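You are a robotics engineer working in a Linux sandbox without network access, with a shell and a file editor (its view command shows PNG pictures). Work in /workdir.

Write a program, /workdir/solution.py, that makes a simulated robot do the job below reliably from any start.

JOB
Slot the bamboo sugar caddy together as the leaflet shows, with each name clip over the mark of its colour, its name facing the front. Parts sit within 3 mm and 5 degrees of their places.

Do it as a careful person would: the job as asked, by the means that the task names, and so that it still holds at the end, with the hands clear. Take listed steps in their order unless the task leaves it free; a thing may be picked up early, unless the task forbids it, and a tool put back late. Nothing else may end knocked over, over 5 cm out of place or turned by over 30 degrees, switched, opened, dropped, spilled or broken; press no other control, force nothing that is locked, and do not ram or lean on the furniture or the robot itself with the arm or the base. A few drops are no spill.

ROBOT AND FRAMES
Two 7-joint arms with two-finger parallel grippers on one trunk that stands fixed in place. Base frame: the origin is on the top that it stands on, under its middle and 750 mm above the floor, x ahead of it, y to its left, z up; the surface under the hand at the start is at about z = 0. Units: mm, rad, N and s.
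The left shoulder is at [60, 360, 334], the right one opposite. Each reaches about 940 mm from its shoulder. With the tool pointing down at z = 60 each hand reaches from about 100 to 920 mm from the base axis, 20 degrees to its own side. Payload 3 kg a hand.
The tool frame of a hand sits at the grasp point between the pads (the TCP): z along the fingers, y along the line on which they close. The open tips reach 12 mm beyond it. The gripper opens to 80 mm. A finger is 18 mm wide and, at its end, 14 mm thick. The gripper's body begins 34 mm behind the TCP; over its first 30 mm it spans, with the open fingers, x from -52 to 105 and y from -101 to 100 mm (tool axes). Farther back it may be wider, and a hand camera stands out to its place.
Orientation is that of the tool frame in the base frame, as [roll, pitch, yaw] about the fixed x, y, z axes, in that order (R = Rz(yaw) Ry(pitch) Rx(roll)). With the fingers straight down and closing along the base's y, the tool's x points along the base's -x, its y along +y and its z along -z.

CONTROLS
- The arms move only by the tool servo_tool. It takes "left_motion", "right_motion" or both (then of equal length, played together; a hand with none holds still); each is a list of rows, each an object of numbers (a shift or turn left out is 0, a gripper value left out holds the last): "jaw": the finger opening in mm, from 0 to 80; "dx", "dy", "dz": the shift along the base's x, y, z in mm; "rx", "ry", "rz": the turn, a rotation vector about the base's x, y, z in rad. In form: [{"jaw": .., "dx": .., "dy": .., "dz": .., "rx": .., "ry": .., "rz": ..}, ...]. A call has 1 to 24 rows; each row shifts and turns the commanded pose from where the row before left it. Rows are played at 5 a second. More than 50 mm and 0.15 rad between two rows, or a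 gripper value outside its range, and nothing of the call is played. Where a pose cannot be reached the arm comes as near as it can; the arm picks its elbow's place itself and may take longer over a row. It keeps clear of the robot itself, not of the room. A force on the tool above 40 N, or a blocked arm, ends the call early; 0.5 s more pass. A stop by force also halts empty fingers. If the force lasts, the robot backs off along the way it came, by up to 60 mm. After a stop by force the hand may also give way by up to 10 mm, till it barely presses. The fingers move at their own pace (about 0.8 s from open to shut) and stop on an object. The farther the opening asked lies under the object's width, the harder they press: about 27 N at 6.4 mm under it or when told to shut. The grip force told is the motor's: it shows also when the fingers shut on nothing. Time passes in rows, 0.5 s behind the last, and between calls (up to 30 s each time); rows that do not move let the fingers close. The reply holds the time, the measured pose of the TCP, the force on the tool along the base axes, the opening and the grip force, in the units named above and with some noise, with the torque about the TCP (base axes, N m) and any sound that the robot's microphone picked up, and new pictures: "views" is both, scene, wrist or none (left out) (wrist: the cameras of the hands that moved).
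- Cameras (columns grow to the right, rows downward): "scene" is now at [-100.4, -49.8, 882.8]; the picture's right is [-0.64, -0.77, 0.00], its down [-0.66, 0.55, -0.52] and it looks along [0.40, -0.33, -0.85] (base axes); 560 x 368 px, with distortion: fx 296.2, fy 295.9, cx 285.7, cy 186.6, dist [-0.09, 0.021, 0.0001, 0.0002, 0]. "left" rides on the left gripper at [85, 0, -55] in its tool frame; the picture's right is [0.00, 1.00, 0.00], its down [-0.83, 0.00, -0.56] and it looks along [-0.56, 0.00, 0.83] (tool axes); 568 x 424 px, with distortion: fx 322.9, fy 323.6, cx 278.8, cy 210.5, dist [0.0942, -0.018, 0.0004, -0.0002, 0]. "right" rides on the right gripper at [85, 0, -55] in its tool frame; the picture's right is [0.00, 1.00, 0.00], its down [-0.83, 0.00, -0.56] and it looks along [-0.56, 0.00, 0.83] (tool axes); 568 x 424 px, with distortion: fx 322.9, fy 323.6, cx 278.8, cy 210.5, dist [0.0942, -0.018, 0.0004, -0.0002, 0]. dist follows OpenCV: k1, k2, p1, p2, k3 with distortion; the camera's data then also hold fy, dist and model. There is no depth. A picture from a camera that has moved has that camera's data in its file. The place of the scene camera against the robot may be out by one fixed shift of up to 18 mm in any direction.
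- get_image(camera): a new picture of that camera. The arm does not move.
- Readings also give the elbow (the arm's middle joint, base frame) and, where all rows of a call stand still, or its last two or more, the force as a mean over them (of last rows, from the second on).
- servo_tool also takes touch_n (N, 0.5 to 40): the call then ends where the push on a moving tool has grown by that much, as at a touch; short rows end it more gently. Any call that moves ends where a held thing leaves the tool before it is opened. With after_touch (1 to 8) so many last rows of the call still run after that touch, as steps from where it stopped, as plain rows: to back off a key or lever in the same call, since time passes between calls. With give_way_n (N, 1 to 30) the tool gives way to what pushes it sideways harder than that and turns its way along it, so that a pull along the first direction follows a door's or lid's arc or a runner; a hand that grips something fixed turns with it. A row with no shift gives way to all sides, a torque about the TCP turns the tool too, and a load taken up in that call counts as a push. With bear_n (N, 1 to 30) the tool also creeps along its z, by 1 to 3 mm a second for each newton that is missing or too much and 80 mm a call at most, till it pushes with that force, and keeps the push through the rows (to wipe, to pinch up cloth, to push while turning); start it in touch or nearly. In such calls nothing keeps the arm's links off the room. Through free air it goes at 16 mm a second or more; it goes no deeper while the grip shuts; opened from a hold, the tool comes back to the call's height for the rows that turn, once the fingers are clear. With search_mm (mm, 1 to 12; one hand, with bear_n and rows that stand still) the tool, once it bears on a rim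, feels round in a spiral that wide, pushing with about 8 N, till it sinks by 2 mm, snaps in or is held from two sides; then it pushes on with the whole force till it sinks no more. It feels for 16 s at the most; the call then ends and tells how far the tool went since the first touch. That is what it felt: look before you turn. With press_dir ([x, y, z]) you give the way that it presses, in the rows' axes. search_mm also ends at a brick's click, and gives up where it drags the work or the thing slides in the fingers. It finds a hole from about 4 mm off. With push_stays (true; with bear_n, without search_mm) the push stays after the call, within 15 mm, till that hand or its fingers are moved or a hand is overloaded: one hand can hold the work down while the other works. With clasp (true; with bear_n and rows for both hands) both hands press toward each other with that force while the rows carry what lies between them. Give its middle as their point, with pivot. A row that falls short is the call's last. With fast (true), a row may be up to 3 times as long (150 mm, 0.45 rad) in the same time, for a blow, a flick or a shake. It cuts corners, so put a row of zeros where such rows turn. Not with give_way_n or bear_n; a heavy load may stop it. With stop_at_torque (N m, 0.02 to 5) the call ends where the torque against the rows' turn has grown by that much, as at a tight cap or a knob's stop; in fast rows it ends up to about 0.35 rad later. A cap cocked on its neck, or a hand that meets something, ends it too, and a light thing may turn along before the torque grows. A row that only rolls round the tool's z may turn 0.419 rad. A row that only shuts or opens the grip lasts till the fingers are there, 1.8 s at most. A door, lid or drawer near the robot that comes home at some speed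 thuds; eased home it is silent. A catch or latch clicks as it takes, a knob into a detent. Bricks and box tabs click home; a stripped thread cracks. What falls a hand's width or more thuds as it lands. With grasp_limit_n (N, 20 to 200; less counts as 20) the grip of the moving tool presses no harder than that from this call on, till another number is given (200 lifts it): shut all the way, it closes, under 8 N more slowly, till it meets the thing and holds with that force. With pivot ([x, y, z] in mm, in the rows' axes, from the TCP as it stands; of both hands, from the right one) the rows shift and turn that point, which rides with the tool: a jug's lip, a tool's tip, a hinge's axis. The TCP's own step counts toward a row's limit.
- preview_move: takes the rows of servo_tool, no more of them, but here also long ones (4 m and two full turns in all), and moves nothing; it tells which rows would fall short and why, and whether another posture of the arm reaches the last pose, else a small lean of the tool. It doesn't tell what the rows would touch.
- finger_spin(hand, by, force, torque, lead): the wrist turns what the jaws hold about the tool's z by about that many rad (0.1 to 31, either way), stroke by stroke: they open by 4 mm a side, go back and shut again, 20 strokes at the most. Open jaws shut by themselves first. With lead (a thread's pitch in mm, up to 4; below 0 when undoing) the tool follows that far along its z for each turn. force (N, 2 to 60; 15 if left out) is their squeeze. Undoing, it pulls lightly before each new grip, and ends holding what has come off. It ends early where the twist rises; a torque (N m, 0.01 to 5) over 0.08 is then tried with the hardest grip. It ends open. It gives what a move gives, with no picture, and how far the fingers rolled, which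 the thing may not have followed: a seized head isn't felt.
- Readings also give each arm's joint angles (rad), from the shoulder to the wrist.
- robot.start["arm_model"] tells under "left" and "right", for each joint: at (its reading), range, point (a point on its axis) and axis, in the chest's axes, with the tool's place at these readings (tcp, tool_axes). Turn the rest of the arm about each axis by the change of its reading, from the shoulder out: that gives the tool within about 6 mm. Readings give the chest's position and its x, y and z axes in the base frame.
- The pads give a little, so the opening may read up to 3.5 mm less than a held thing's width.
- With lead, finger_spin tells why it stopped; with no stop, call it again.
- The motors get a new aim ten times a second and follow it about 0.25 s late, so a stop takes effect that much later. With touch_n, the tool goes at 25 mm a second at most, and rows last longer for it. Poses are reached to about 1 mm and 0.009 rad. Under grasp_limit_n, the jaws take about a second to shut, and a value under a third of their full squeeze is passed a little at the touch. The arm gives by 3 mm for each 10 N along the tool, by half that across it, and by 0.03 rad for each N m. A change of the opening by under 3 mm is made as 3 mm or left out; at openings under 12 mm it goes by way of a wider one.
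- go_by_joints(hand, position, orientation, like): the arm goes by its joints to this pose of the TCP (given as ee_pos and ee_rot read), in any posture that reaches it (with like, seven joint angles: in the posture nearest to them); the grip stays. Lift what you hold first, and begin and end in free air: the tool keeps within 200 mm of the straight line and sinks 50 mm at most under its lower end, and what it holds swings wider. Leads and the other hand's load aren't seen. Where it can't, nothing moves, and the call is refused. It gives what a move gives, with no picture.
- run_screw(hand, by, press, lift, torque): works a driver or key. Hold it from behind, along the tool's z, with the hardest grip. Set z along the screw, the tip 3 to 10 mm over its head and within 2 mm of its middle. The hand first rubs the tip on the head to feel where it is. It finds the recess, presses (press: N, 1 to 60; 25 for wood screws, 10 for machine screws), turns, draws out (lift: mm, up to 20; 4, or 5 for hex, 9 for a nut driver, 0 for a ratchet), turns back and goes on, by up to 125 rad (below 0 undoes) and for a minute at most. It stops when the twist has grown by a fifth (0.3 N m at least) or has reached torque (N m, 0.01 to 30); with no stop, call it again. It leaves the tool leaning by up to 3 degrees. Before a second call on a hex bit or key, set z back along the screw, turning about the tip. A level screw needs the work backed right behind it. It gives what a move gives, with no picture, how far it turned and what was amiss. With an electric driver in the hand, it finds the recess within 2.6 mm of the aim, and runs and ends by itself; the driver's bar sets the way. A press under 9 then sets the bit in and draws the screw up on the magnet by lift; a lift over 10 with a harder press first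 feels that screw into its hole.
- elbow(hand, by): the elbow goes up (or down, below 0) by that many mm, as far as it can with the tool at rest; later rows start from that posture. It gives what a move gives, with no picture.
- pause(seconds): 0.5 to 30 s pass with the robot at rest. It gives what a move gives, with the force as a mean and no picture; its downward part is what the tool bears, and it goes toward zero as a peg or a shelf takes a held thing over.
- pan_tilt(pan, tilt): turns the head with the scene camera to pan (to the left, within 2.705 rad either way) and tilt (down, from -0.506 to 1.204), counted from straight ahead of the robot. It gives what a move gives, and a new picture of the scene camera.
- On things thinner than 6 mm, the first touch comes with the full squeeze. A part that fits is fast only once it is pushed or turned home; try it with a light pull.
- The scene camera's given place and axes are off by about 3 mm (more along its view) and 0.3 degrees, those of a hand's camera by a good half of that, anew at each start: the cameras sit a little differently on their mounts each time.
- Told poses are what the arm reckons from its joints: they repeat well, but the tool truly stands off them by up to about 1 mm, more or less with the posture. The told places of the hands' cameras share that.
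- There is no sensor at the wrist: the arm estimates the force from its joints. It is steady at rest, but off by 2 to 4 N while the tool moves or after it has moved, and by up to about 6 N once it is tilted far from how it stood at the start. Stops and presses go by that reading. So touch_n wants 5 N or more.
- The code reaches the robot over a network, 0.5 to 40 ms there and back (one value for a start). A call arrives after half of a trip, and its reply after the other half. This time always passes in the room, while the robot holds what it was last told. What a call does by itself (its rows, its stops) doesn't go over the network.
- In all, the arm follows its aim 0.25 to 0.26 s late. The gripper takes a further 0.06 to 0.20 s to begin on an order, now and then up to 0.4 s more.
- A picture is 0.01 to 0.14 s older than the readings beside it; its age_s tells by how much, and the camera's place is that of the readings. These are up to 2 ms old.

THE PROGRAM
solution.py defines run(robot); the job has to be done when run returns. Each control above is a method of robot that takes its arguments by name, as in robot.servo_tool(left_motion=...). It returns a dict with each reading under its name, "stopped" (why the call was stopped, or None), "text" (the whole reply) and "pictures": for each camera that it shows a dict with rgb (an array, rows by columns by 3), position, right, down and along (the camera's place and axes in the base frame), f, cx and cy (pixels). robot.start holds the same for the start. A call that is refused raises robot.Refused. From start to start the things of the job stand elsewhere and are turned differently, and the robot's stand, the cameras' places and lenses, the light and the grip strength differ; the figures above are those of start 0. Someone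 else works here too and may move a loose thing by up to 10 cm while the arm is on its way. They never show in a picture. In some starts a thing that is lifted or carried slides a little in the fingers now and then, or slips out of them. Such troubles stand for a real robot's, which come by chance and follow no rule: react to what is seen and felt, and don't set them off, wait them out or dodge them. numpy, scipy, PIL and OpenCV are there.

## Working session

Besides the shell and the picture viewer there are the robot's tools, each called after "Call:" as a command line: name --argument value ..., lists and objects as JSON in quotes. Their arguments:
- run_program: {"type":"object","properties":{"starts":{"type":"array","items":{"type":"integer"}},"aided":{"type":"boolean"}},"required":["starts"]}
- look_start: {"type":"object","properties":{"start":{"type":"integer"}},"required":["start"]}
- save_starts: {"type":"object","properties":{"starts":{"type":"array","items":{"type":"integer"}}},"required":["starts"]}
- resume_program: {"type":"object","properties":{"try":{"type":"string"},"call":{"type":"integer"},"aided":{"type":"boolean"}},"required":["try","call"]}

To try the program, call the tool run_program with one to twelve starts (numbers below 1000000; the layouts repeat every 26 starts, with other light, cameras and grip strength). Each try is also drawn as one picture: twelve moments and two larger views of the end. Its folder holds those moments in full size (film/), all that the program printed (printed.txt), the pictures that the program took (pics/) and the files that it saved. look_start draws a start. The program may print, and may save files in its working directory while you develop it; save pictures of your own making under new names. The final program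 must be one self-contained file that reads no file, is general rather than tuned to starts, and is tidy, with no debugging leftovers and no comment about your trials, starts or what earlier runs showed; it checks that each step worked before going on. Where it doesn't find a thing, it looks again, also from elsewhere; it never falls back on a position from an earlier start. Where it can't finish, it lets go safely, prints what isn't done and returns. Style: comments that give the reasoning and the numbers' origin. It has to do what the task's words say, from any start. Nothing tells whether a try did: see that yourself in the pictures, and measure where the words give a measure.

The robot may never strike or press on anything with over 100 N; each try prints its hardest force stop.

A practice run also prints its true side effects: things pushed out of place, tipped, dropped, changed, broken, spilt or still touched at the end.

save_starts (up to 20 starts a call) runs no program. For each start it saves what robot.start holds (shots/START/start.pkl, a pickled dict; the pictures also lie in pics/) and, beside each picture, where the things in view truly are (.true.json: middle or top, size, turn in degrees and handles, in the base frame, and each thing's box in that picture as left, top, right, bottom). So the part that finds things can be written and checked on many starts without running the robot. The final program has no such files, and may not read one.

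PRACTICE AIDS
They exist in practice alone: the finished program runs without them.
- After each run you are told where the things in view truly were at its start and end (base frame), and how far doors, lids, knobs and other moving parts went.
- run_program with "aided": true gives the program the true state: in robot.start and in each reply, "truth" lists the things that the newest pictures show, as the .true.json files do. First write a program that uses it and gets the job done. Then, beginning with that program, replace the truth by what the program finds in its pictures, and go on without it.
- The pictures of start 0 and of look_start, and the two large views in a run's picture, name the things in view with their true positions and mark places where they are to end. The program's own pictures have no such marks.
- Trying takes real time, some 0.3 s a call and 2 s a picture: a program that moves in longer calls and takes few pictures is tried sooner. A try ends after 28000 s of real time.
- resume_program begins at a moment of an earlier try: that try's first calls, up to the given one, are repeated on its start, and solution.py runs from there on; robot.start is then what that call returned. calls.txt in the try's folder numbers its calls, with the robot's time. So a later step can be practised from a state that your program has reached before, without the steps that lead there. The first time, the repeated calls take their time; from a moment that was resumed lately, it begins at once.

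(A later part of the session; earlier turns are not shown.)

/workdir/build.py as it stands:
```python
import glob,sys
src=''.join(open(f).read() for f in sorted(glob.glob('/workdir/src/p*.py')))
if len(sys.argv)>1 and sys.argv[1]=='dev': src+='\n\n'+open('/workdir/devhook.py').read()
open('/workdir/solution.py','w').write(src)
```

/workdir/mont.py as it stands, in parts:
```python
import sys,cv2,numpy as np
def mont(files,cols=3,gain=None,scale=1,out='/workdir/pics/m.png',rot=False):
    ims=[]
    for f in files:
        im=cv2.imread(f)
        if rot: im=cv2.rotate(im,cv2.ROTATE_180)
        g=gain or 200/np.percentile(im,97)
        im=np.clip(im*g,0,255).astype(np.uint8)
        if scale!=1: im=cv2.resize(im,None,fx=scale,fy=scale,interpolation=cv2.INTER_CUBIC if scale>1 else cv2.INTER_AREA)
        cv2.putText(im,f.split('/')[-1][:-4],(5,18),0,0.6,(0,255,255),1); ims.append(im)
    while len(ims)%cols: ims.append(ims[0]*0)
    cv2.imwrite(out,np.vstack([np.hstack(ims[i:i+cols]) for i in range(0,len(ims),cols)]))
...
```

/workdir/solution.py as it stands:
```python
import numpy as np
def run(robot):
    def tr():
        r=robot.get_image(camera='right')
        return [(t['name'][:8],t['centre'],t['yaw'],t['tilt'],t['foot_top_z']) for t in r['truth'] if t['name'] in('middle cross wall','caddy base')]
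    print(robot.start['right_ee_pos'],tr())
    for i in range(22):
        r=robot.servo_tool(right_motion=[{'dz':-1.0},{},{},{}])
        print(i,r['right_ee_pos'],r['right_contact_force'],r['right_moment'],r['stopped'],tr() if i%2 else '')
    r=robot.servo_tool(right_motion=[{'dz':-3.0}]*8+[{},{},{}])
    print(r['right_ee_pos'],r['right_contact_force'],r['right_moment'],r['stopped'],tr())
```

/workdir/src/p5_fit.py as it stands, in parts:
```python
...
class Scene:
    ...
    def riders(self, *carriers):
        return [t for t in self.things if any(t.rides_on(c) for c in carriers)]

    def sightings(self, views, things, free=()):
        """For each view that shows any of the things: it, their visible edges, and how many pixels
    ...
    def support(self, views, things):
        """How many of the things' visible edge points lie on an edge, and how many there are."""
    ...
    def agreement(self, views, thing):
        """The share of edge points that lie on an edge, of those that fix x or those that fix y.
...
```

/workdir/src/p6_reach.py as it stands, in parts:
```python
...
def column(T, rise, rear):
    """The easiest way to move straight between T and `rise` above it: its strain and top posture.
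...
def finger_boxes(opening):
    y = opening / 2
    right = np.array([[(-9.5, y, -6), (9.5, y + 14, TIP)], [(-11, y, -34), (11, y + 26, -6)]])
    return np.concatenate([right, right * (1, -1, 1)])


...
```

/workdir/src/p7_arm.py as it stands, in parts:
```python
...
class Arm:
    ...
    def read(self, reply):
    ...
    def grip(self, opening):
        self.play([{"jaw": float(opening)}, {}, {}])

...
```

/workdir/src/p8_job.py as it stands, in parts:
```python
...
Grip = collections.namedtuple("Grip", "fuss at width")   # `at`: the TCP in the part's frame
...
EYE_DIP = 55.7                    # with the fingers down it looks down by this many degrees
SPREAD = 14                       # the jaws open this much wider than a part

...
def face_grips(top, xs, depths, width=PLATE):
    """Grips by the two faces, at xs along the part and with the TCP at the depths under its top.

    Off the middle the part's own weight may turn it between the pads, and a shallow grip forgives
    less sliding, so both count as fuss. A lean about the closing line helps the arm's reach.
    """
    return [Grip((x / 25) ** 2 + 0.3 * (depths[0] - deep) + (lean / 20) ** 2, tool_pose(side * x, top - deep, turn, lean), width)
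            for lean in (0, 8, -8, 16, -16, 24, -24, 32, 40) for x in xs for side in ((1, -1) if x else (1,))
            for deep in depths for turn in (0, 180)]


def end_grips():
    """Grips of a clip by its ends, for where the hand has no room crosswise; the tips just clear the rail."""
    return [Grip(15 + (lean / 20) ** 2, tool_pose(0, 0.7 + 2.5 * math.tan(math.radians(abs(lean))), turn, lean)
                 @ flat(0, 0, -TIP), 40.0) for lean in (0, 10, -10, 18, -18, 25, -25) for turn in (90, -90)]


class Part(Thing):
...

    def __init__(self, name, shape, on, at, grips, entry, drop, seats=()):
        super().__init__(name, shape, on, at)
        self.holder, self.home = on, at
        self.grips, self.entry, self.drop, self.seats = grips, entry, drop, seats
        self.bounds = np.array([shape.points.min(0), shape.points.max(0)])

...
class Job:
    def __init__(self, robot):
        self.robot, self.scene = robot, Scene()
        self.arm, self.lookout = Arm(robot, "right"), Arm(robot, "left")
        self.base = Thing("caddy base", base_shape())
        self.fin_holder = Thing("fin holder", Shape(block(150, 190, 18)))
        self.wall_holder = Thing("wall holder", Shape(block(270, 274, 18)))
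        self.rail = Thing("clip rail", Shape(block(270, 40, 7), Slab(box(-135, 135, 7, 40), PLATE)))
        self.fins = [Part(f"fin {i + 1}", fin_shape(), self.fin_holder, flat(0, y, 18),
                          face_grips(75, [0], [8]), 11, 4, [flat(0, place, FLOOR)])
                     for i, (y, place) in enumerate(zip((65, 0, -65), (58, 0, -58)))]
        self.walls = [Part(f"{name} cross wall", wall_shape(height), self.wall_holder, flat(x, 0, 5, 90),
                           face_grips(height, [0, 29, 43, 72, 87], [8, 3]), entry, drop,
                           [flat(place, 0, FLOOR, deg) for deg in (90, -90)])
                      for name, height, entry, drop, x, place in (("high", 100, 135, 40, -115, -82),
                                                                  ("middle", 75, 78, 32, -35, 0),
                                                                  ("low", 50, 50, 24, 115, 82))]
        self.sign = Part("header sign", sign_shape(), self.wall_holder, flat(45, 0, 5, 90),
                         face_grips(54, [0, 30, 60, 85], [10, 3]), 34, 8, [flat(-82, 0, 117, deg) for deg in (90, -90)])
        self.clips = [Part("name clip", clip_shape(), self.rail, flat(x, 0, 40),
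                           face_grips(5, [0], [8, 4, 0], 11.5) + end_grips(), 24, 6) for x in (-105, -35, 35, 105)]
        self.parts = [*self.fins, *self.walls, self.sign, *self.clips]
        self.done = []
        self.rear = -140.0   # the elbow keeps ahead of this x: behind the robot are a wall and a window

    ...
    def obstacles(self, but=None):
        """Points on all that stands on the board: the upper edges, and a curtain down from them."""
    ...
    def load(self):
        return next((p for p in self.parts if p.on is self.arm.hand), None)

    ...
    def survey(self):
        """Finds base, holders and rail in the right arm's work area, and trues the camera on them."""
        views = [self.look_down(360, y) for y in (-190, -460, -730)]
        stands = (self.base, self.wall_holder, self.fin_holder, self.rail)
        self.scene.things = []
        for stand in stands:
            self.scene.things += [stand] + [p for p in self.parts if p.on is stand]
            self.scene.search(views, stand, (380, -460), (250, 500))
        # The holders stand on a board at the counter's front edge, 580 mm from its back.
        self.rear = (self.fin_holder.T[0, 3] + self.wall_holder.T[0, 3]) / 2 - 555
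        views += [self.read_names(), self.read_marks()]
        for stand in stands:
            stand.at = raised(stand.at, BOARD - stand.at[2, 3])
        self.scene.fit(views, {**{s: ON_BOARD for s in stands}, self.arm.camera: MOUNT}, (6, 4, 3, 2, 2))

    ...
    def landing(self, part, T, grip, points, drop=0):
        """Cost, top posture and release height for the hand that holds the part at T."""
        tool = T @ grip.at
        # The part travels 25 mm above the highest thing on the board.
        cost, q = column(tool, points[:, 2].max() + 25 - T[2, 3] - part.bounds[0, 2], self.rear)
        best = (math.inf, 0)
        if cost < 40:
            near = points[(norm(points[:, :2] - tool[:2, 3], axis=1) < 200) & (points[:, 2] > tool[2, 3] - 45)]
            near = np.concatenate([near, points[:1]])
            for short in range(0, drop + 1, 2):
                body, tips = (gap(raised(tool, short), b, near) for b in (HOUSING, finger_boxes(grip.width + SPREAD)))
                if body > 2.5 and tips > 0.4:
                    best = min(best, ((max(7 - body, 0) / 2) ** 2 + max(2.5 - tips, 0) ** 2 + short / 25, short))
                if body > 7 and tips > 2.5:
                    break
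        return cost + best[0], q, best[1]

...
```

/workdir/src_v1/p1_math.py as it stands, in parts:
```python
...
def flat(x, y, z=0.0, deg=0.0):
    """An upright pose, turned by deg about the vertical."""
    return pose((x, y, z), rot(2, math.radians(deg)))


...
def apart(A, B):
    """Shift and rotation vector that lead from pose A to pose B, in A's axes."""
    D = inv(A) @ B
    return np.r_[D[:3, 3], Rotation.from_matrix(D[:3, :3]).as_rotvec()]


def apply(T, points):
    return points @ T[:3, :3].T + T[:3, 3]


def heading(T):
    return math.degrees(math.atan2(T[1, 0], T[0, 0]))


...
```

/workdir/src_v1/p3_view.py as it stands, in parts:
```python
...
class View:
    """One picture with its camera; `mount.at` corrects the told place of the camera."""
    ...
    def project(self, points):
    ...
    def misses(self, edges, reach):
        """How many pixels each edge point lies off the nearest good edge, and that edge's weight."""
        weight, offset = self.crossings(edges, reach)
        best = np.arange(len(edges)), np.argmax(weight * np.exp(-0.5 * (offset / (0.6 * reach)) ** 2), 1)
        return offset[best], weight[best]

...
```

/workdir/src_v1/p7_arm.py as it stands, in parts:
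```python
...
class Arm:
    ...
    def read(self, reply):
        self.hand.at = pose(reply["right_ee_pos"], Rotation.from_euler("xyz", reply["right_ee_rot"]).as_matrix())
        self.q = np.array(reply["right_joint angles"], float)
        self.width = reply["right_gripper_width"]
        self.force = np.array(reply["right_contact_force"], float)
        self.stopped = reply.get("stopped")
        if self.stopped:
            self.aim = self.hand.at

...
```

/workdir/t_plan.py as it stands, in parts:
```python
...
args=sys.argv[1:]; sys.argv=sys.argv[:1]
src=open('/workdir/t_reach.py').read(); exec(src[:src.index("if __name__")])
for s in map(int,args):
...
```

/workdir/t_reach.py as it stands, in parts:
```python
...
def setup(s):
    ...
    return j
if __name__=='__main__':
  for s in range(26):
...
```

```bash
cd /workdir && cat > t_dbg.py <<'E'
import sys
args=sys.argv[1:]; sys.argv=sys.argv[:1]
src=open('/workdir/t_reach.py').read(); exec(src[:src.index("if __name__")])
j=setup(int(args[0])); k=int(args[1])
for p in j.parts[:k]: p.on,p.at=j.base,p.seats[0]
p=j.parts[k]; pts=j.obstacles(p)
for g in sorted(p.grips,key=lambda g:g.fuss)[:int(args[2])]:
    row=[]
    for T,dr in [(p.T,0)]+[(j.base.T@s,p.drop) for s in p.seats]:
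        tool=T@g.at; c=column(tool,150,j.rear)[0]; l=j.landing(p,T,g,pts,dr)
        row.append(f'col {c:5.1f} body {[round(gap(tool,HOUSING[i:i+1],pts)) for i in range(6)]} tips {gap(tool,finger_boxes(g.width+14),pts):.1f} => {l[0]:.1f} s{l[2]}')
    print(f'{g.fuss:.1f}',g.at[:3,3],g.at[:3,0],*row,sep=' | ')
E
python3 t_dbg.py 16 8 8; python3 t_dbg.py 16 5 6;  python3 t_dbg.py 16 3 14; python3 t_dbg.py 11 7 12
```

```text
0.0 | [ 0.  0. -3.] | [-1.  0.  0.] | col   0.0 body [0, 10, 37, 45, 55, 74] tips 10.2 => inf s0 | col   0.0 body [6, 4, 37, 40, 52, 78] tips 10.2 => 0.2 s4
0.0 | [ 0.  0. -3.] | [ 1. -0.  0.] | col   0.0 body [0, 10, 42, 40, 50, 74] tips 10.2 => inf s0 | col   0.0 body [6, 4, 36, 58, 53, 78] tips 10.2 => 0.2 s4
0.2 | [ 0.  0. -3.] | [-0.99  0.    0.14] | col   0.0 body [0, 5, 29, 55, 57, 69] tips 10.2 => inf s0 | col   0.1 body [3, 1, 33, 52, 56, 75] tips 10.2 => 2.3 s6
0.2 | [ 0.  0. -3.] | [ 0.99 -0.    0.14] | col   0.0 body [1, 10, 34, 50, 57, 69] tips 10.2 => inf s0 | col   0.1 body [2, 8, 32, 61, 57, 72] tips 10.2 => 0.6 s6
0.2 | [ 0.  0. -3.] | [-0.99  0.   -0.14] | col   0.0 body [1, 10, 44, 31, 43, 69] tips 10.2 => inf s0 | col   0.1 body [2, 8, 41, 24, 39, 72] tips 10.2 => 0.6 s6
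0.2 | [ 0.  0. -3.] | [ 0.99 -0.   -0.14] | col   0.0 body [0, 5, 45, 25, 38, 69] tips 10.2 => inf s0 | col   0.1 body [3, 1, 40, 56, 49, 75] tips 10.2 => 2.3 s6
0.6 | [ 0.  0. -3.] | [-0.96  0.    0.28] | col   0.2 body [0, 0, 21, 64, 58, 62] tips 10.2 => inf s0 | col   0.3 body [0, 0, 29, 62, 58, 71] tips 10.2 => inf s0
0.6 | [ 0.  0. -3.] | [ 0.96 -0.    0.28] | col   0.1 body [0, 5, 26, 59, 58, 61] tips 10.2 => inf s0 | col   0.3 body [0, 5, 26, 64, 58, 60] tips 10.2 => 4.2 s6
0.0 | [ 0.  0. 42.] | [-1.  0.  0.] | col   0.0 body [22, 32, 59, 64, 75, 94] tips 17.0 => 0.0 s0 | col   0.0 body [0, 7, 32, 37, 48, 74] tips 0.0 => inf s0 | col   0.0 body [0, 7, 32, 37, 48, 74] tips 0.0 => inf s0
0.0 | [ 0.  0. 42.] | [ 1. -0.  0.] | col   0.4 body [22, 32, 59, 64, 75, 94] tips 17.0 => 0.8 s0 | col   0.0 body [0, 7, 32, 37, 48, 74] tips 0.0 => inf s0 | col   0.0 body [0, 7, 32, 37, 48, 74] tips 0.0 => inf s0
0.2 | [ 0.  0. 42.] | [-0.99  0.    0.14] | col   0.0 body [19, 27, 56, 71, 77, 85] tips 15.9 => 0.0 s0 | col   0.1 body [0, 6, 25, 46, 51, 66] tips 0.0 => inf s0 | col   0.1 body [0, 6, 25, 46, 51, 66] tips 0.0 => inf s0
0.2 | [ 0.  0. 42.] | [ 0.99 -0.    0.14] | col   0.0 body [19, 27, 56, 71, 77, 85] tips 15.9 => 0.0 s0 | col   0.1 body [0, 6, 25, 46, 51, 66] tips 0.0 => inf s0 | col   0.1 body [0, 6, 25, 46, 51, 66] tips 0.0 => inf s0
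0.2 | [ 0.  0. 42.] | [-0.99  0.   -0.14] | col   0.0 body [19, 27, 61, 57, 69, 85] tips 15.9 => 0.0 s0 | col   0.1 body [0, 6, 39, 22, 40, 66] tips 0.0 => inf s0 | col   0.1 body [0, 6, 39, 22, 40, 66] tips 0.0 => inf s0
0.2 | [ 0.  0. 42.] | [ 0.99 -0.   -0.14] | col   0.9 body [19, 27, 61, 57, 69, 85] tips 15.9 => 1.1 s0 | col   0.1 body [0, 6, 39, 22, 40, 66] tips 0.0 => inf s0 | col   0.1 body [0, 6, 39, 22, 40, 66] tips 0.0 => inf s0
0.0 | [ 0.  0. 92.] | [-1.  0.  0.] | col   4.7 body [51, 61, 86, 59, 89, 124] tips 47.9 => 4.7 s0 | col 100.9 body [26, 36, 37, 8, 39, 87] tips 0.0 => inf s0 | col 100.6 body [26, 36, 37, 8, 39, 87] tips 0.0 => inf s0
0.0 | [ 0.  0. 92.] | [ 1. -0.  0.] | col   4.6 body [51, 61, 86, 91, 102, 124] tips 47.9 => 4.7 s0 | col 100.6 body [26, 36, 37, 8, 39, 87] tips 0.0 => inf s0 | col 100.9 body [26, 36, 37, 8, 39, 87] tips 0.0 => inf s0
0.2 | [ 0.  0. 92.] | [-0.99  0.    0.14] | col   2.5 body [48, 56, 81, 67, 99, 116] tips 47.1 => 2.5 s0 | col  90.7 body [26, 36, 29, 24, 52, 71] tips 0.0 => inf s0 | col  15.1 body [26, 36, 29, 24, 52, 71] tips 0.0 => 15.9 s24
0.2 | [ 0.  0. 92.] | [ 0.99 -0.    0.14] | col  75.1 body [48, 56, 81, 98, 104, 108] tips 47.1 => inf s0 | col  15.1 body [26, 36, 29, 24, 52, 71] tips 0.0 => 15.9 s24 | col  90.7 body [26, 36, 29, 24, 52, 71] tips 0.0 => inf s0
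0.2 | [ 0.  0. 92.] | [-0.99  0.   -0.14] | col  84.1 body [48, 56, 88, 50, 80, 108] tips 47.1 => inf s0 | col  14.9 body [26, 36, 45, 0, 29, 71] tips 0.0 => 15.8 s24 | col  91.4 body [26, 36, 45, 0, 29, 71] tips 0.0 => inf s0
0.2 | [ 0.  0. 92.] | [ 0.99 -0.   -0.14] | col   2.5 body [48, 56, 88, 80, 94, 116] tips 47.1 => 2.5 s0 | col  91.4 body [26, 36, 45, 0, 29, 71] tips 0.0 => inf s0 | col  14.9 body [26, 36, 45, 0, 29, 71] tips 0.0 => 15.8 s24
0.6 | [ 0.  0. 92.] | [-0.96  0.    0.28] | col   1.2 body [44, 50, 75, 80, 105, 105] tips 46.4 => 1.2 s0 | col  78.4 body [26, 28, 21, 41, 53, 55] tips 0.0 => inf s0 | col   8.1 body [26, 28, 21, 41, 53, 55] tips 0.0 => 9.1 s24
0.6 | [ 0.  0. 92.] | [ 0.96 -0.    0.28] | col  55.5 body [44, 50, 75, 105, 105, 93] tips 46.4 => inf s0 | col   8.1 body [26, 28, 21, 41, 53, 55] tips 0.0 => 9.1 s24 | col  78.4 body [26, 28, 21, 41, 53, 55] tips 0.0 => inf s0
0.6 | [ 0.  0. 92.] | [-0.96  0.   -0.28] | col  55.5 body [44, 50, 90, 41, 68, 93] tips 46.4 => inf s0 | col   8.2 body [26, 28, 45, 0, 20, 55] tips 0.0 => 9.6 s34 | col  79.4 body [26, 28, 45, 0, 20, 55] tips 0.0 => inf s0
0.6 | [ 0.  0. 92.] | [ 0.96 -0.   -0.28] | col   1.4 body [44, 50, 90, 72, 86, 105] tips 46.4 => 1.4 s0 | col  79.4 body [26, 28, 45, 0, 20, 55] tips 0.0 => inf s0 | col   8.2 body [26, 28, 45, 0, 20, 55] tips 0.0 => 9.6 s34
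1.3 | [29.  0. 92.] | [-1.  0.  0.] | col   2.6 body [51, 61, 86, 88, 102, 124] tips 47.9 => 2.6 s0 | col  95.5 body [27, 36, 35, 35, 50, 70] tips 15.5 => inf s0 | col  22.8 body [27, 36, 35, 35, 50, 70] tips 15.5 => 22.7 s0
1.3 | [29.  0. 92.] | [ 1. -0.  0.] | col   2.6 body [51, 61, 86, 91, 102, 124] tips 47.9 => 2.6 s0 | col  97.0 body [27, 36, 37, 5, 17, 70] tips 15.5 => inf s0 | col  22.6 body [27, 36, 37, 5, 17, 70] tips 15.5 => 22.5 s2
1.3 | [-29.   0.  92.] | [-1.  0.  0.] | col   8.4 body [51, 61, 86, 30, 60, 99] tips 47.9 => 8.4 s0 | col  22.6 body [27, 36, 37, 5, 17, 70] tips 15.5 => 22.5 s2 | col  97.0 body [27, 36, 37, 5, 17, 70] tips 15.5 => inf s0
1.3 | [-29.   0.  92.] | [ 1. -0.  0.] | col   8.5 body [51, 61, 86, 91, 102, 99] tips 47.9 => 8.5 s0 | col  22.8 body [27, 36, 35, 35, 50, 70] tips 15.5 => 22.7 s0 | col  95.5 body [27, 36, 35, 35, 50, 70] tips 15.5 => inf s0
0.0 | [ 0.  0. -3.] | [-1.  0.  0.] | col   0.0 body [5, 15, 22, 64, 51, 64] tips 0.0 => inf s0 | col  64.2 body [6, 11, 36, 41, 52, 78] tips 10.2 => inf s0
0.0 | [ 0.  0. -3.] | [ 1. -0.  0.] | col   0.0 body [5, 15, 42, 25, 33, 64] tips 0.0 => inf s0 | col  64.2 body [6, 11, 36, 41, 52, 78] tips 10.2 => inf s0
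0.2 | [ 0.  0. -3.] | [-0.99  0.    0.14] | col   0.1 body [2, 8, 20, 67, 48, 51] tips 0.0 => inf s0 | col  13.4 body [2, 8, 32, 53, 56, 72] tips 10.2 => 14.0 s6
0.2 | [ 0.  0. -3.] | [ 0.99 -0.    0.14] | col   0.0 body [7, 17, 38, 27, 39, 76] tips 1.0 => 2.2 s0 | col  47.1 body [2, 8, 32, 52, 56, 73] tips 10.2 => inf s0
0.2 | [ 0.  0. -3.] | [-0.99  0.   -0.14] | col   0.0 body [7, 17, 26, 61, 51, 76] tips 1.0 => 2.2 s0 | col  48.4 body [2, 8, 40, 30, 42, 73] tips 10.2 => inf s0
0.2 | [ 0.  0. -3.] | [ 0.99 -0.   -0.14] | col   0.1 body [2, 8, 42, 25, 31, 51] tips 0.0 => inf s0 | col  16.5 body [2, 8, 40, 29, 42, 72] tips 10.2 => 17.1 s6
0.6 | [ 0.  0. -3.] | [-0.96  0.    0.28] | col   0.3 body [0, 2, 19, 70, 45, 36] tips 0.0 => inf s0 | col   2.4 body [0, 5, 26, 64, 58, 60] tips 10.2 => 6.4 s6
0.6 | [ 0.  0. -3.] | [ 0.96 -0.    0.28] | col   0.1 body [9, 19, 34, 35, 43, 80] tips 2.5 => 0.1 s0 | col  31.4 body [0, 5, 26, 62, 58, 61] tips 10.2 => 33.2 s6
0.6 | [ 0.  0. -3.] | [-0.96  0.   -0.28] | col   0.1 body [9, 19, 28, 60, 47, 80] tips 2.5 => 0.1 s0 | col  37.1 body [0, 5, 43, 18, 30, 61] tips 10.2 => 29.1 s6
0.6 | [ 0.  0. -3.] | [ 0.96 -0.   -0.28] | col   0.3 body [0, 2, 39, 8, 26, 36] tips 0.0 => inf s0 | col   2.4 body [0, 5, 43, 13, 30, 60] tips 10.2 => 6.4 s6
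1.2 | [0. 0. 1.] | [-1.  0.  0.] | col   0.0 body [9, 19, 24, 67, 54, 68] tips 0.0 => inf s0 | col  65.2 body [9, 15, 40, 45, 56, 82] tips 10.2 => inf s0
1.2 | [0. 0. 1.] | [ 1. -0.  0.] | col   0.0 body [9, 19, 46, 25, 35, 68] tips 0.0 => inf s0 | col  65.8 body [9, 15, 40, 44, 56, 82] tips 10.2 => inf s0
```

```bash
cd /workdir && python3 - <<'E'
p='src/p8_job.py'; s=open(p).read()
s=s.replace("SPREAD = 14 ","SPREAD = 10 ").replace('("low", 50, 50, 24,','("low", 50, 50, 28,').replace("end_grips(), 24, 6)","end_grips(), 24, 10)")
s=s.replace("Grip((x / 25) ** 2 + 0.3 * (depths[0] - deep)","Grip((x / 20) ** 2 + 0.5 * (depths[0] - deep)")
s=s.replace("(max(7 - body, 0) / 2) ** 2","(max(6 - body, 0) / 2) ** 2").replace("if body > 7 and tips","if body > 6 and tips")
open(p,'w').write(s)
E
cat > devhook.py <<'E'
# ---- development logging
import time, pickle, functools, sys, re, traceback
np.set_printoptions(precision=1, suppress=True, linewidth=200)
_J = [None]; _N = [0]; _LOG = open('log.txt', 'w')
def L(*a):
    print(re.sub(r'(?<=\S) +', ' ', ' '.join(map(str, a))).replace('[ ', '[').replace('-0. ', '0. '), file=_LOG); _LOG.flush()
def d6(A, B):
    v = apart(A, B); return np.r_[v[:3], np.degrees(v[3:])]
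def _in(*names):
    f = sys._getframe()
    while f:
        if f.f_code.co_name in names: return True
        f = f.f_back
def _wrap(cls, name, after, before=None):
    f = getattr(cls, name)
    @functools.wraps(f)
    def g(self, *a, **k):
        t0 = time.process_time(); b = before(self, *a, **k) if before else None
        r = f(self, *a, **k); after(self, r, b, time.process_time() - t0, *a, **k); return r
    setattr(cls, name, g)
class _R:
    def __init__(s, r): s._r = r; s.n = 0; s.t = 0; s.truth = []; s.F = s.M = None
    def __getattr__(s, n):
        f = getattr(s._r, n)
        if n in ('start', 'Refused'): return f
        def g(**k):
            s.n += 1; r = f(**k); s.t = r.get('t', s.t)
            if 'right_contact_force' in r: s.F = np.array(r['right_contact_force']); s.M = r['right_moment']
            if r.get('truth'): s.truth = r['truth']
            snd = [l for l in r.get('text', '').split('\n') if 'sound' in l.lower() or 'heard' in l.lower()]
            if snd: L('   SOUND', snd, 'call', s.n)
            if r.get('stopped'): L('   STOP', 'touch' if 'as much as' in r['stopped'] else r['stopped'][:110], 'call', s.n)
            return r
        return g
def _overlay(v, name):
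    sc = _J[0].scene; s = 1.5
    im = cv2.resize(np.clip(v.rgb * 220 / np.percentile(v.rgb, 98), 0, 255).astype(np.uint8), None, fx=s, fy=s, interpolation=cv2.INTER_CUBIC)
    if sc.things:
        for _, E, o in sc.sightings([v], sc.things):
            miss, w = v.misses(E, 3)
            for u, m, ww in zip(v.project(E[:, 0]), miss, w):
                cv2.circle(im, tuple(np.round(((u + .5) * s - .5) * 8).astype(int)), 6, (0, 255, 0) if ww * np.exp(-.5 * m ** 2) > .4 else (255, 0, 0), -1, cv2.LINE_AA, 3)
    cv2.imwrite(f'{name}.jpg', im[..., ::-1])
def _truth(t):
    c = apply(t.T, (t.shape.points.min(0) + t.shape.points.max(0)) / 2)
    m = [x for x in _J[0].robot.truth if x['name'].split()[-1] in t.name.split() and (t.name.split()[-1] not in ('wall', 'holder') or x['name'] == t.name)]
    if not m: return ''
    x = min(m, key=lambda x: norm(x['centre'] - c))
    return f"T {(x['centre'] - c) @ t.T[:3, :3]} tilt {x['tilt']}/{math.degrees(math.asin(t.T[2, 0])):.1f}"
def _key(t):
    j = _J[0]; al = [j.base, j.wall_holder, j.fin_holder, j.rail, j.arm.hand] + j.parts
    return None if t is None else next(i for i, o in enumerate(al) if o is t)
def _view(self, v, b, dt, *a):
    _N[0] += 1; v.n = _N[0]; j = _J[0]
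    v.state = dict(rgb=v.rgb.astype(np.uint8), told=v.told, f=v.f, centre=v.centre, dist=v.dist, side=self.side, call=j.robot.n, rear=j.rear,
                   arms=[(x.hand.T, x.width, x.camera.at, x.aim, x.q) for x in (j.arm, j.lookout)], seats=[p.seats for p in j.parts], done=[_key(p) for p in j.done],
                   things=[(_key(t), _key(t.on), t.at) for t in j.scene.things], truth=j.robot.truth)
    pickle.dump(v.state, open(f'v{v.n:03d}.pkl', 'wb'))
    L(f' view {v.n} {self.side} call {j.robot.n} t {j.robot.t}')
_wrap(Arm, 'view', _view)
def _move(s, r, b, dt, *Ts, **k):
    T = Ts[-1]
    if s.side == 'right': L('  move', T[:3, 3], k.get('touch', ''), 'err', s.hand.T[:3, 3] - T[:3, 3], np.degrees(apart(T, s.hand.T)[3:]), 'F', s.robot.F, s.robot.M, 'w', s.width)
_wrap(Arm, 'move', _move)
_wrap(Arm, 'swing', lambda s, r, b, dt, q: L('  swing', s.side, s.hand.T[:3, 3], np.round(q, 2).tolist(), 'dq', round(np.abs(q - s.q).max(), 2), 'w', s.width))
_wrap(Arm, 'grip', lambda s, r, b, dt, w: L('  grip', w, s.width, 'F', s.robot.F))
def _fit(s, r, b, dt, views, free, *a, things=None):
    if _in('search'): return
    for t, at in zip(free, b):
        if t.shape is None:
            h, c = s.support(views, things or s.things)
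            L('   fit', t.name, apart(np.eye(4), t.at) * (1, 1, 1, 1e3, 1e3, 1e3), f'{h / max(c, 1):.2f} of {c}'); continue
        sup = ' '.join(f'{h / max(c, 1):.2f}of{c}' for h, c in (s.support([v], s.riders(t)) for v in (views if len(views) < 3 else views[:1])))
        L('   fit', t.name, d6(at, t.at), sup, *((f'agr {s.agreement(views, t):.2f}', t.T[:3, 3], round(heading(t.T), 1)) if t.on is None else ()), _truth(t))
    for v in views: _overlay(v, f'o{v.n:03d}')
_wrap(Scene, 'fit', _fit, lambda s, views, free, *a, **k: [t.at for t in free])
def _snap(s, r, b, dt, views, t, *a):
    if not _in('search') and norm(d6(b, t.at)) > 0.05: L('   snap', t.name, d6(b, t.at))
_wrap(Scene, 'snap', _snap, lambda s, views, t, *a: t.at)
_wrap(Scene, 'search', lambda s, r, b, dt, views, t, *a: L('   search', t.name, t.T[:3, 3], round(heading(t.T), 1), sorted([round(x[0]) for x in r])[::-1][:5] if isinstance(r, list) else r, f'{dt:.1f}s'))
_wrap(Job, 'plan', lambda s, p, b, dt, part: L('== plan', part.name, f'cost {p.cost:.1f} fuss {p.grip.fuss:.1f} short {p.short}', p.grip.at[:3, 3], 'lean', round(math.degrees(math.asin(p.grip.at[2, 0]))), f'w {p.grip.width} {dt:.1f}s'))
_wrap(Job, 'read_marks', lambda s, r, b, dt: L('   clips', [(round(float(c.lettering), 2), int(c.seats[0][1, 3])) for c in s.clips]))
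_wrap(Job, 'enter', lambda s, r, b, dt, *a: L('  ENTER', r))
_wrap(Job, '__init__', lambda s, r, b, dt, robot: _J.__setitem__(0, s))
_wrap(Trouble, '__init__', lambda s, r, b, dt, *a: L('  TROUBLE', *a))
def _restore(j, s):
    al = [j.base, j.wall_holder, j.fin_holder, j.rail, j.arm.hand] + j.parts; j.scene.things = []
    for k, on, at in s['things']:
        t = al[k]; t.on = None if on is None else al[on]; t.at = at; j.scene.things.append(t)
    for x, (T, w, cam, aim, q) in zip((j.arm, j.lookout), s['arms']): x.hand.at, x.width, x.camera.at, x.aim, x.q = T, w, cam, aim, q
    for p, seats in zip(j.parts, s['seats']): p.seats = seats
    j.rear = s['rear']; j.done = [al[k] for k in s['done']]
_run = run
def run(robot):
    try: _run(_R(robot))
    finally:
        j = _J[0]; print('calls', j.robot.n, 't', j.robot.t, 'cpu', round(time.process_time()))
E
cat > replay.py <<'E'
import sys,time,json,glob,pickle,os
exec(''.join(open(f).read() for f in sorted(glob.glob('/workdir/src/p*.py'))))
_h=open('/workdir/devhook.py').read(); exec(_h[_h.index('def _restore'):_h.index('_run = run')])
np.set_printoptions(precision=2,suppress=True,linewidth=170)
class R: start=pickle.load(open('/workdir/shots/0/start.pkl','rb'))
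def newjob(): return Job(R())
def state(run,n): return pickle.load(open(f'/workdir/runs/{run}/v{n:03d}.pkl','rb'))
def getview(j,run,n):
    s=state(run,n); T=s['told']
    pic=dict(right=T[:3,0],down=T[:3,1],along=T[:3,2],position=T[:3,3],f=s['f'][0],fy=s['f'][1],cx=s['centre'][0],cy=s['centre'][1],dist=s['dist'],rgb=s['rgb'])
    fing=[[(FINGER,a[0]@flat(0,0,0,d)@flat(0,a[1]/2-0.7)) for d in(0,180)] for a in s['arms']]
    v=View(pic,j.arm.camera,fing[0]) if s['side']=='right' else View(pic,j.lookout.camera,fing[0]+fing[1]+[(HAND,s['arms'][0][0])])
    v.n=n; v.state=s
    return v
def restore(j,run,n):
    _restore(j,state(run,n)); return getview(j,run,n)
def d6(A,B):
    v=apart(A,B); return np.r_[v[:3],np.degrees(v[3:])]
def draw(j,v,s=1.5):
    im=cv2.resize(np.clip(v.rgb*220/np.percentile(v.rgb,98),0,255).astype(np.uint8),None,fx=s,fy=s,interpolation=cv2.INTER_CUBIC)
    for _,E,o in j.scene.sightings([v],j.scene.things):
        miss,w=v.misses(E,3)
        for u,m,ww in zip(v.project(E[:,0]),miss,w): cv2.circle(im,tuple(np.round(((u+.5)*s-.5)*8).astype(int)),6,(0,255,0) if ww*np.exp(-.5*m**2)>.4 else (255,0,0),-1,cv2.LINE_AA,3)
    return im
def show(ims,cols=2):
    while len(ims)%cols: ims.append(ims[0]*0)
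    cv2.imwrite('/workdir/pics/m.png',np.vstack([np.hstack(ims[i:i+cols]) for i in range(0,len(ims),cols)])[...,::-1])
E
cat > lg.sh <<'E'
#!/bin/bash
sed -n "/$2/,/${3:-ZZZ}/p" runs/$1/log.txt | cut -c1-${4:-170}
E
cat > ov.py <<'E'
import cv2,numpy as np,sys
ims=[]
for a in sys.argv[1:]:
    if '_' in a: run=a
    else: ims.append(cv2.imread(f'/workdir/runs/{run}/o{int(a):03d}.jpg'))
if len(ims)%2: ims.append(ims[0]*0)
cv2.imwrite('/workdir/pics/m.png',np.vstack([np.hstack(ims[i:i+2]) for i in range(0,len(ims),2)]))
E
python3 t_plan.py 11 16 19; python3 build.py dev
```

```text
11 18s fin c2 x0 d33 l16 s0 L25/411 | fin c6 x0 d33 l32 s0 L25/411 | fin c10 x0 d33 l40 s0 L25/411 | hig c3 x0 d8 l24 s26 L85/481 | mid c3 x0 d8 l24 s30 L85/411 | low c2 x0 d8 l16 s28 L85/411 | hea c2 x0 d10 l24 s0 L85/481 | nam c19 x0 d0 l32 s10 L85/411 | nam c18 ENDx0 d-8 l0 s2 L85/411 | nam c25 ENDx0 d-8 l25 s10 L70/411 | nam c9 x0 d0 l32 s10 L85/411
16 9s fin c1 x0 d33 l16 s0 L85/481 | fin c0 x0 d33 l8 s0 L85/411 | fin c0 x0 d33 l0 s0 L85/411 | hig c6 x29 d8 l24 s0 L40/411 | mid c2 x0 d8 l8 s28 L40/411 | low c1 x0 d8 l0 s28 L40/411 | hea c5 x0 d10 l24 s0 L40/411 | nam c2 x0 d8 l16 s10 L40/411 | nam c3 x0 d4 l8 s2 L40/481 | nam c2 x0 d4 l0 s0 L40/411 | nam c3 x0 d4 l0 s0 L40/411
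19 7s fin c0 x0 d33 l0 s0 L40/411 | fin c2 x0 d33 l8 s0 L40/411 | fin c4 x0 d33 l32 s0 L40/411 | hig c3 x0 d8 l24 s26 L85/481 | mid c2 x0 d8 l8 s28 L85/411 | low c1 x0 d8 l0 s28 L85/411 | hea c1 x0 d10 l16 s0 L85/481 | nam c5 x0 d0 l8 s0 L85/411 | nam c19 ENDx0 d-8 l10 s4 L85/411 | nam c22 ENDx0 d-8 l-18 s8 L85/411 | nam c1 x0 d8 l16 s10 L85/411
```

Call:
run_program --starts '[16,3]' --aided true

```text
start 16: the program ran to its end; ended at 582 s after 411 calls; force stops 0; side effects: clip pink is still touched; picture: runs/012_start16/film.png
truly, at the start (base frame, mm): caddy base middle [392.0, -457.0, 84.0], turned 92.0 degrees; stepped fin middle [411.0, -792.0, 71.0], turned -178.0 degrees; stepped fin middle [410.0, -727.0, 71.0], turned -178.0 degrees; stepped fin middle [408.0, -662.0, 71.0], turned -178.0 degrees; low cross wall middle [528.0, -163.0, 38.0], turned 92.0 degrees; middle cross wall middle [378.0, -168.0, 51.0], turned 92.0 degrees; high cross wall middle [299.0, -170.0, 63.0], turned 92.0 degrees; header sign middle [458.0, -165.0, 40.0], turned 92.0 degrees; name clip middle [556.0, -438.0, 39.0], turned 92.0 degrees; name clip middle [560.0, -578.0, 39.0], turned 92.0 degrees; name clip middle [554.0, -368.0, 39.0], turned 92.0 degrees; name clip middle [558.0, -508.0, 39.0], turned 92.0 degrees; long grey board middle [422.0, -456.0, 4.0], turned 92.0 degrees; fin holder middle [410.0, -727.0, 17.0], turned 92.0 degrees; wall holder middle [413.0, -167.0, 17.0], turned 92.0 degrees; clip rail middle [557.0, -473.0, 28.0], turned 92.0 degrees
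truly, at the end (base frame, mm): caddy base middle [392.0, -457.0, 84.0], turned 92.0 degrees; stepped fin middle [394.0, -515.0, 69.0], turned -178.0 degrees; stepped fin middle [392.0, -457.0, 69.0], turned -178.0 degrees; stepped fin middle [390.0, -399.0, 69.0], turned -178.0 degrees; low cross wall middle [474.0, -455.0, 49.0], turned 92.0 degrees; middle cross wall middle [392.0, -457.0, 62.0], turned -88.0 degrees; high cross wall middle [310.0, -460.0, 74.0], turned -88.0 degrees; header sign middle [310.0, -460.0, 152.0], turned -88.0 degrees; name clip middle [477.0, -541.0, 65.0], turned 92.0 degrees; name clip middle [475.0, -485.0, 65.0], turned 92.0 degrees; name clip middle [472.0, -427.0, 97.0], turned 93.0 degrees; name clip middle [471.0, -371.0, 65.0], turned 92.0 degrees; long grey board middle [422.0, -456.0, 4.0], turned 92.0 degrees; clip rail middle [556.0, -473.0, 28.0], turned 92.0 degrees; wall holder middle [413.0, -167.0, 17.0], turned 92.0 degrees; fin holder middle [410.0, -727.0, 17.0], turned 92.0 degrees
Not done: it does not go in
calls 411 t 582.2 cpu 85

start 3: the program ran to its end; ended at 574 s after 374 calls; force stops 0; side effects: none; picture: runs/012_start3/film.png
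truly, at the start (base frame, mm): caddy base middle [314.0, -422.0, 84.0], turned 88.0 degrees; stepped fin middle [312.0, -758.0, 71.0], turned 178.0 degrees; stepped fin middle [315.0, -693.0, 71.0], turned 178.0 degrees; stepped fin middle [317.0, -628.0, 71.0], turned 178.0 degrees; low cross wall middle [469.0, -138.0, 38.0], turned 88.0 degrees; middle cross wall middle [319.0, -132.0, 51.0], turned 88.0 degrees; high cross wall middle [239.0, -130.0, 63.0], turned 88.0 degrees; header sign middle [399.0, -135.0, 40.0], turned 88.0 degrees; name clip middle [479.0, -413.0, 39.0], turned 88.0 degrees; name clip middle [474.0, -553.0, 39.0], turned 88.0 degrees; name clip middle [482.0, -343.0, 39.0], turned 88.0 degrees; name clip middle [477.0, -483.0, 39.0], turned 88.0 degrees; clip rail middle [478.0, -448.0, 28.0], turned 88.0 degrees; long grey board middle [344.0, -423.0, 4.0], turned 88.0 degrees; wall holder middle [354.0, -134.0, 17.0], turned 88.0 degrees; fin holder middle [315.0, -693.0, 17.0], turned 88.0 degrees
truly, at the end (base frame, mm): caddy base middle [314.0, -422.0, 84.0], turned 88.0 degrees; stepped fin middle [312.0, -480.0, 69.0], turned 178.0 degrees; stepped fin middle [314.0, -422.0, 69.0], turned 178.0 degrees; stepped fin middle [316.0, -364.0, 69.0], turned 178.0 degrees; low cross wall middle [396.0, -425.0, 49.0], turned 88.0 degrees; middle cross wall middle [314.0, -422.0, 62.0], turned -92.0 degrees; high cross wall middle [232.0, -420.0, 74.0], turned -92.0 degrees; header sign middle [232.0, -420.0, 152.0], turned -92.0 degrees; name clip middle [393.0, -513.0, 65.0], turned 88.0 degrees; name clip middle [395.0, -455.0, 65.0], turned 88.0 degrees; name clip middle [397.0, -396.0, 65.0], turned 89.0 degrees; name clip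 middle [399.0, -339.0, 65.0], turned 88.0 degrees; clip rail middle [479.0, -448.0, 28.0], turned 88.0 degrees; long grey board middle [344.0, -423.0, 4.0], turned 88.0 degrees; wall holder middle [354.0, -134.0, 17.0], turned 88.0 degrees; fin holder middle [315.0, -693.0, 17.0], turned 88.0 degrees
calls 374 t 574.0 cpu 93
```

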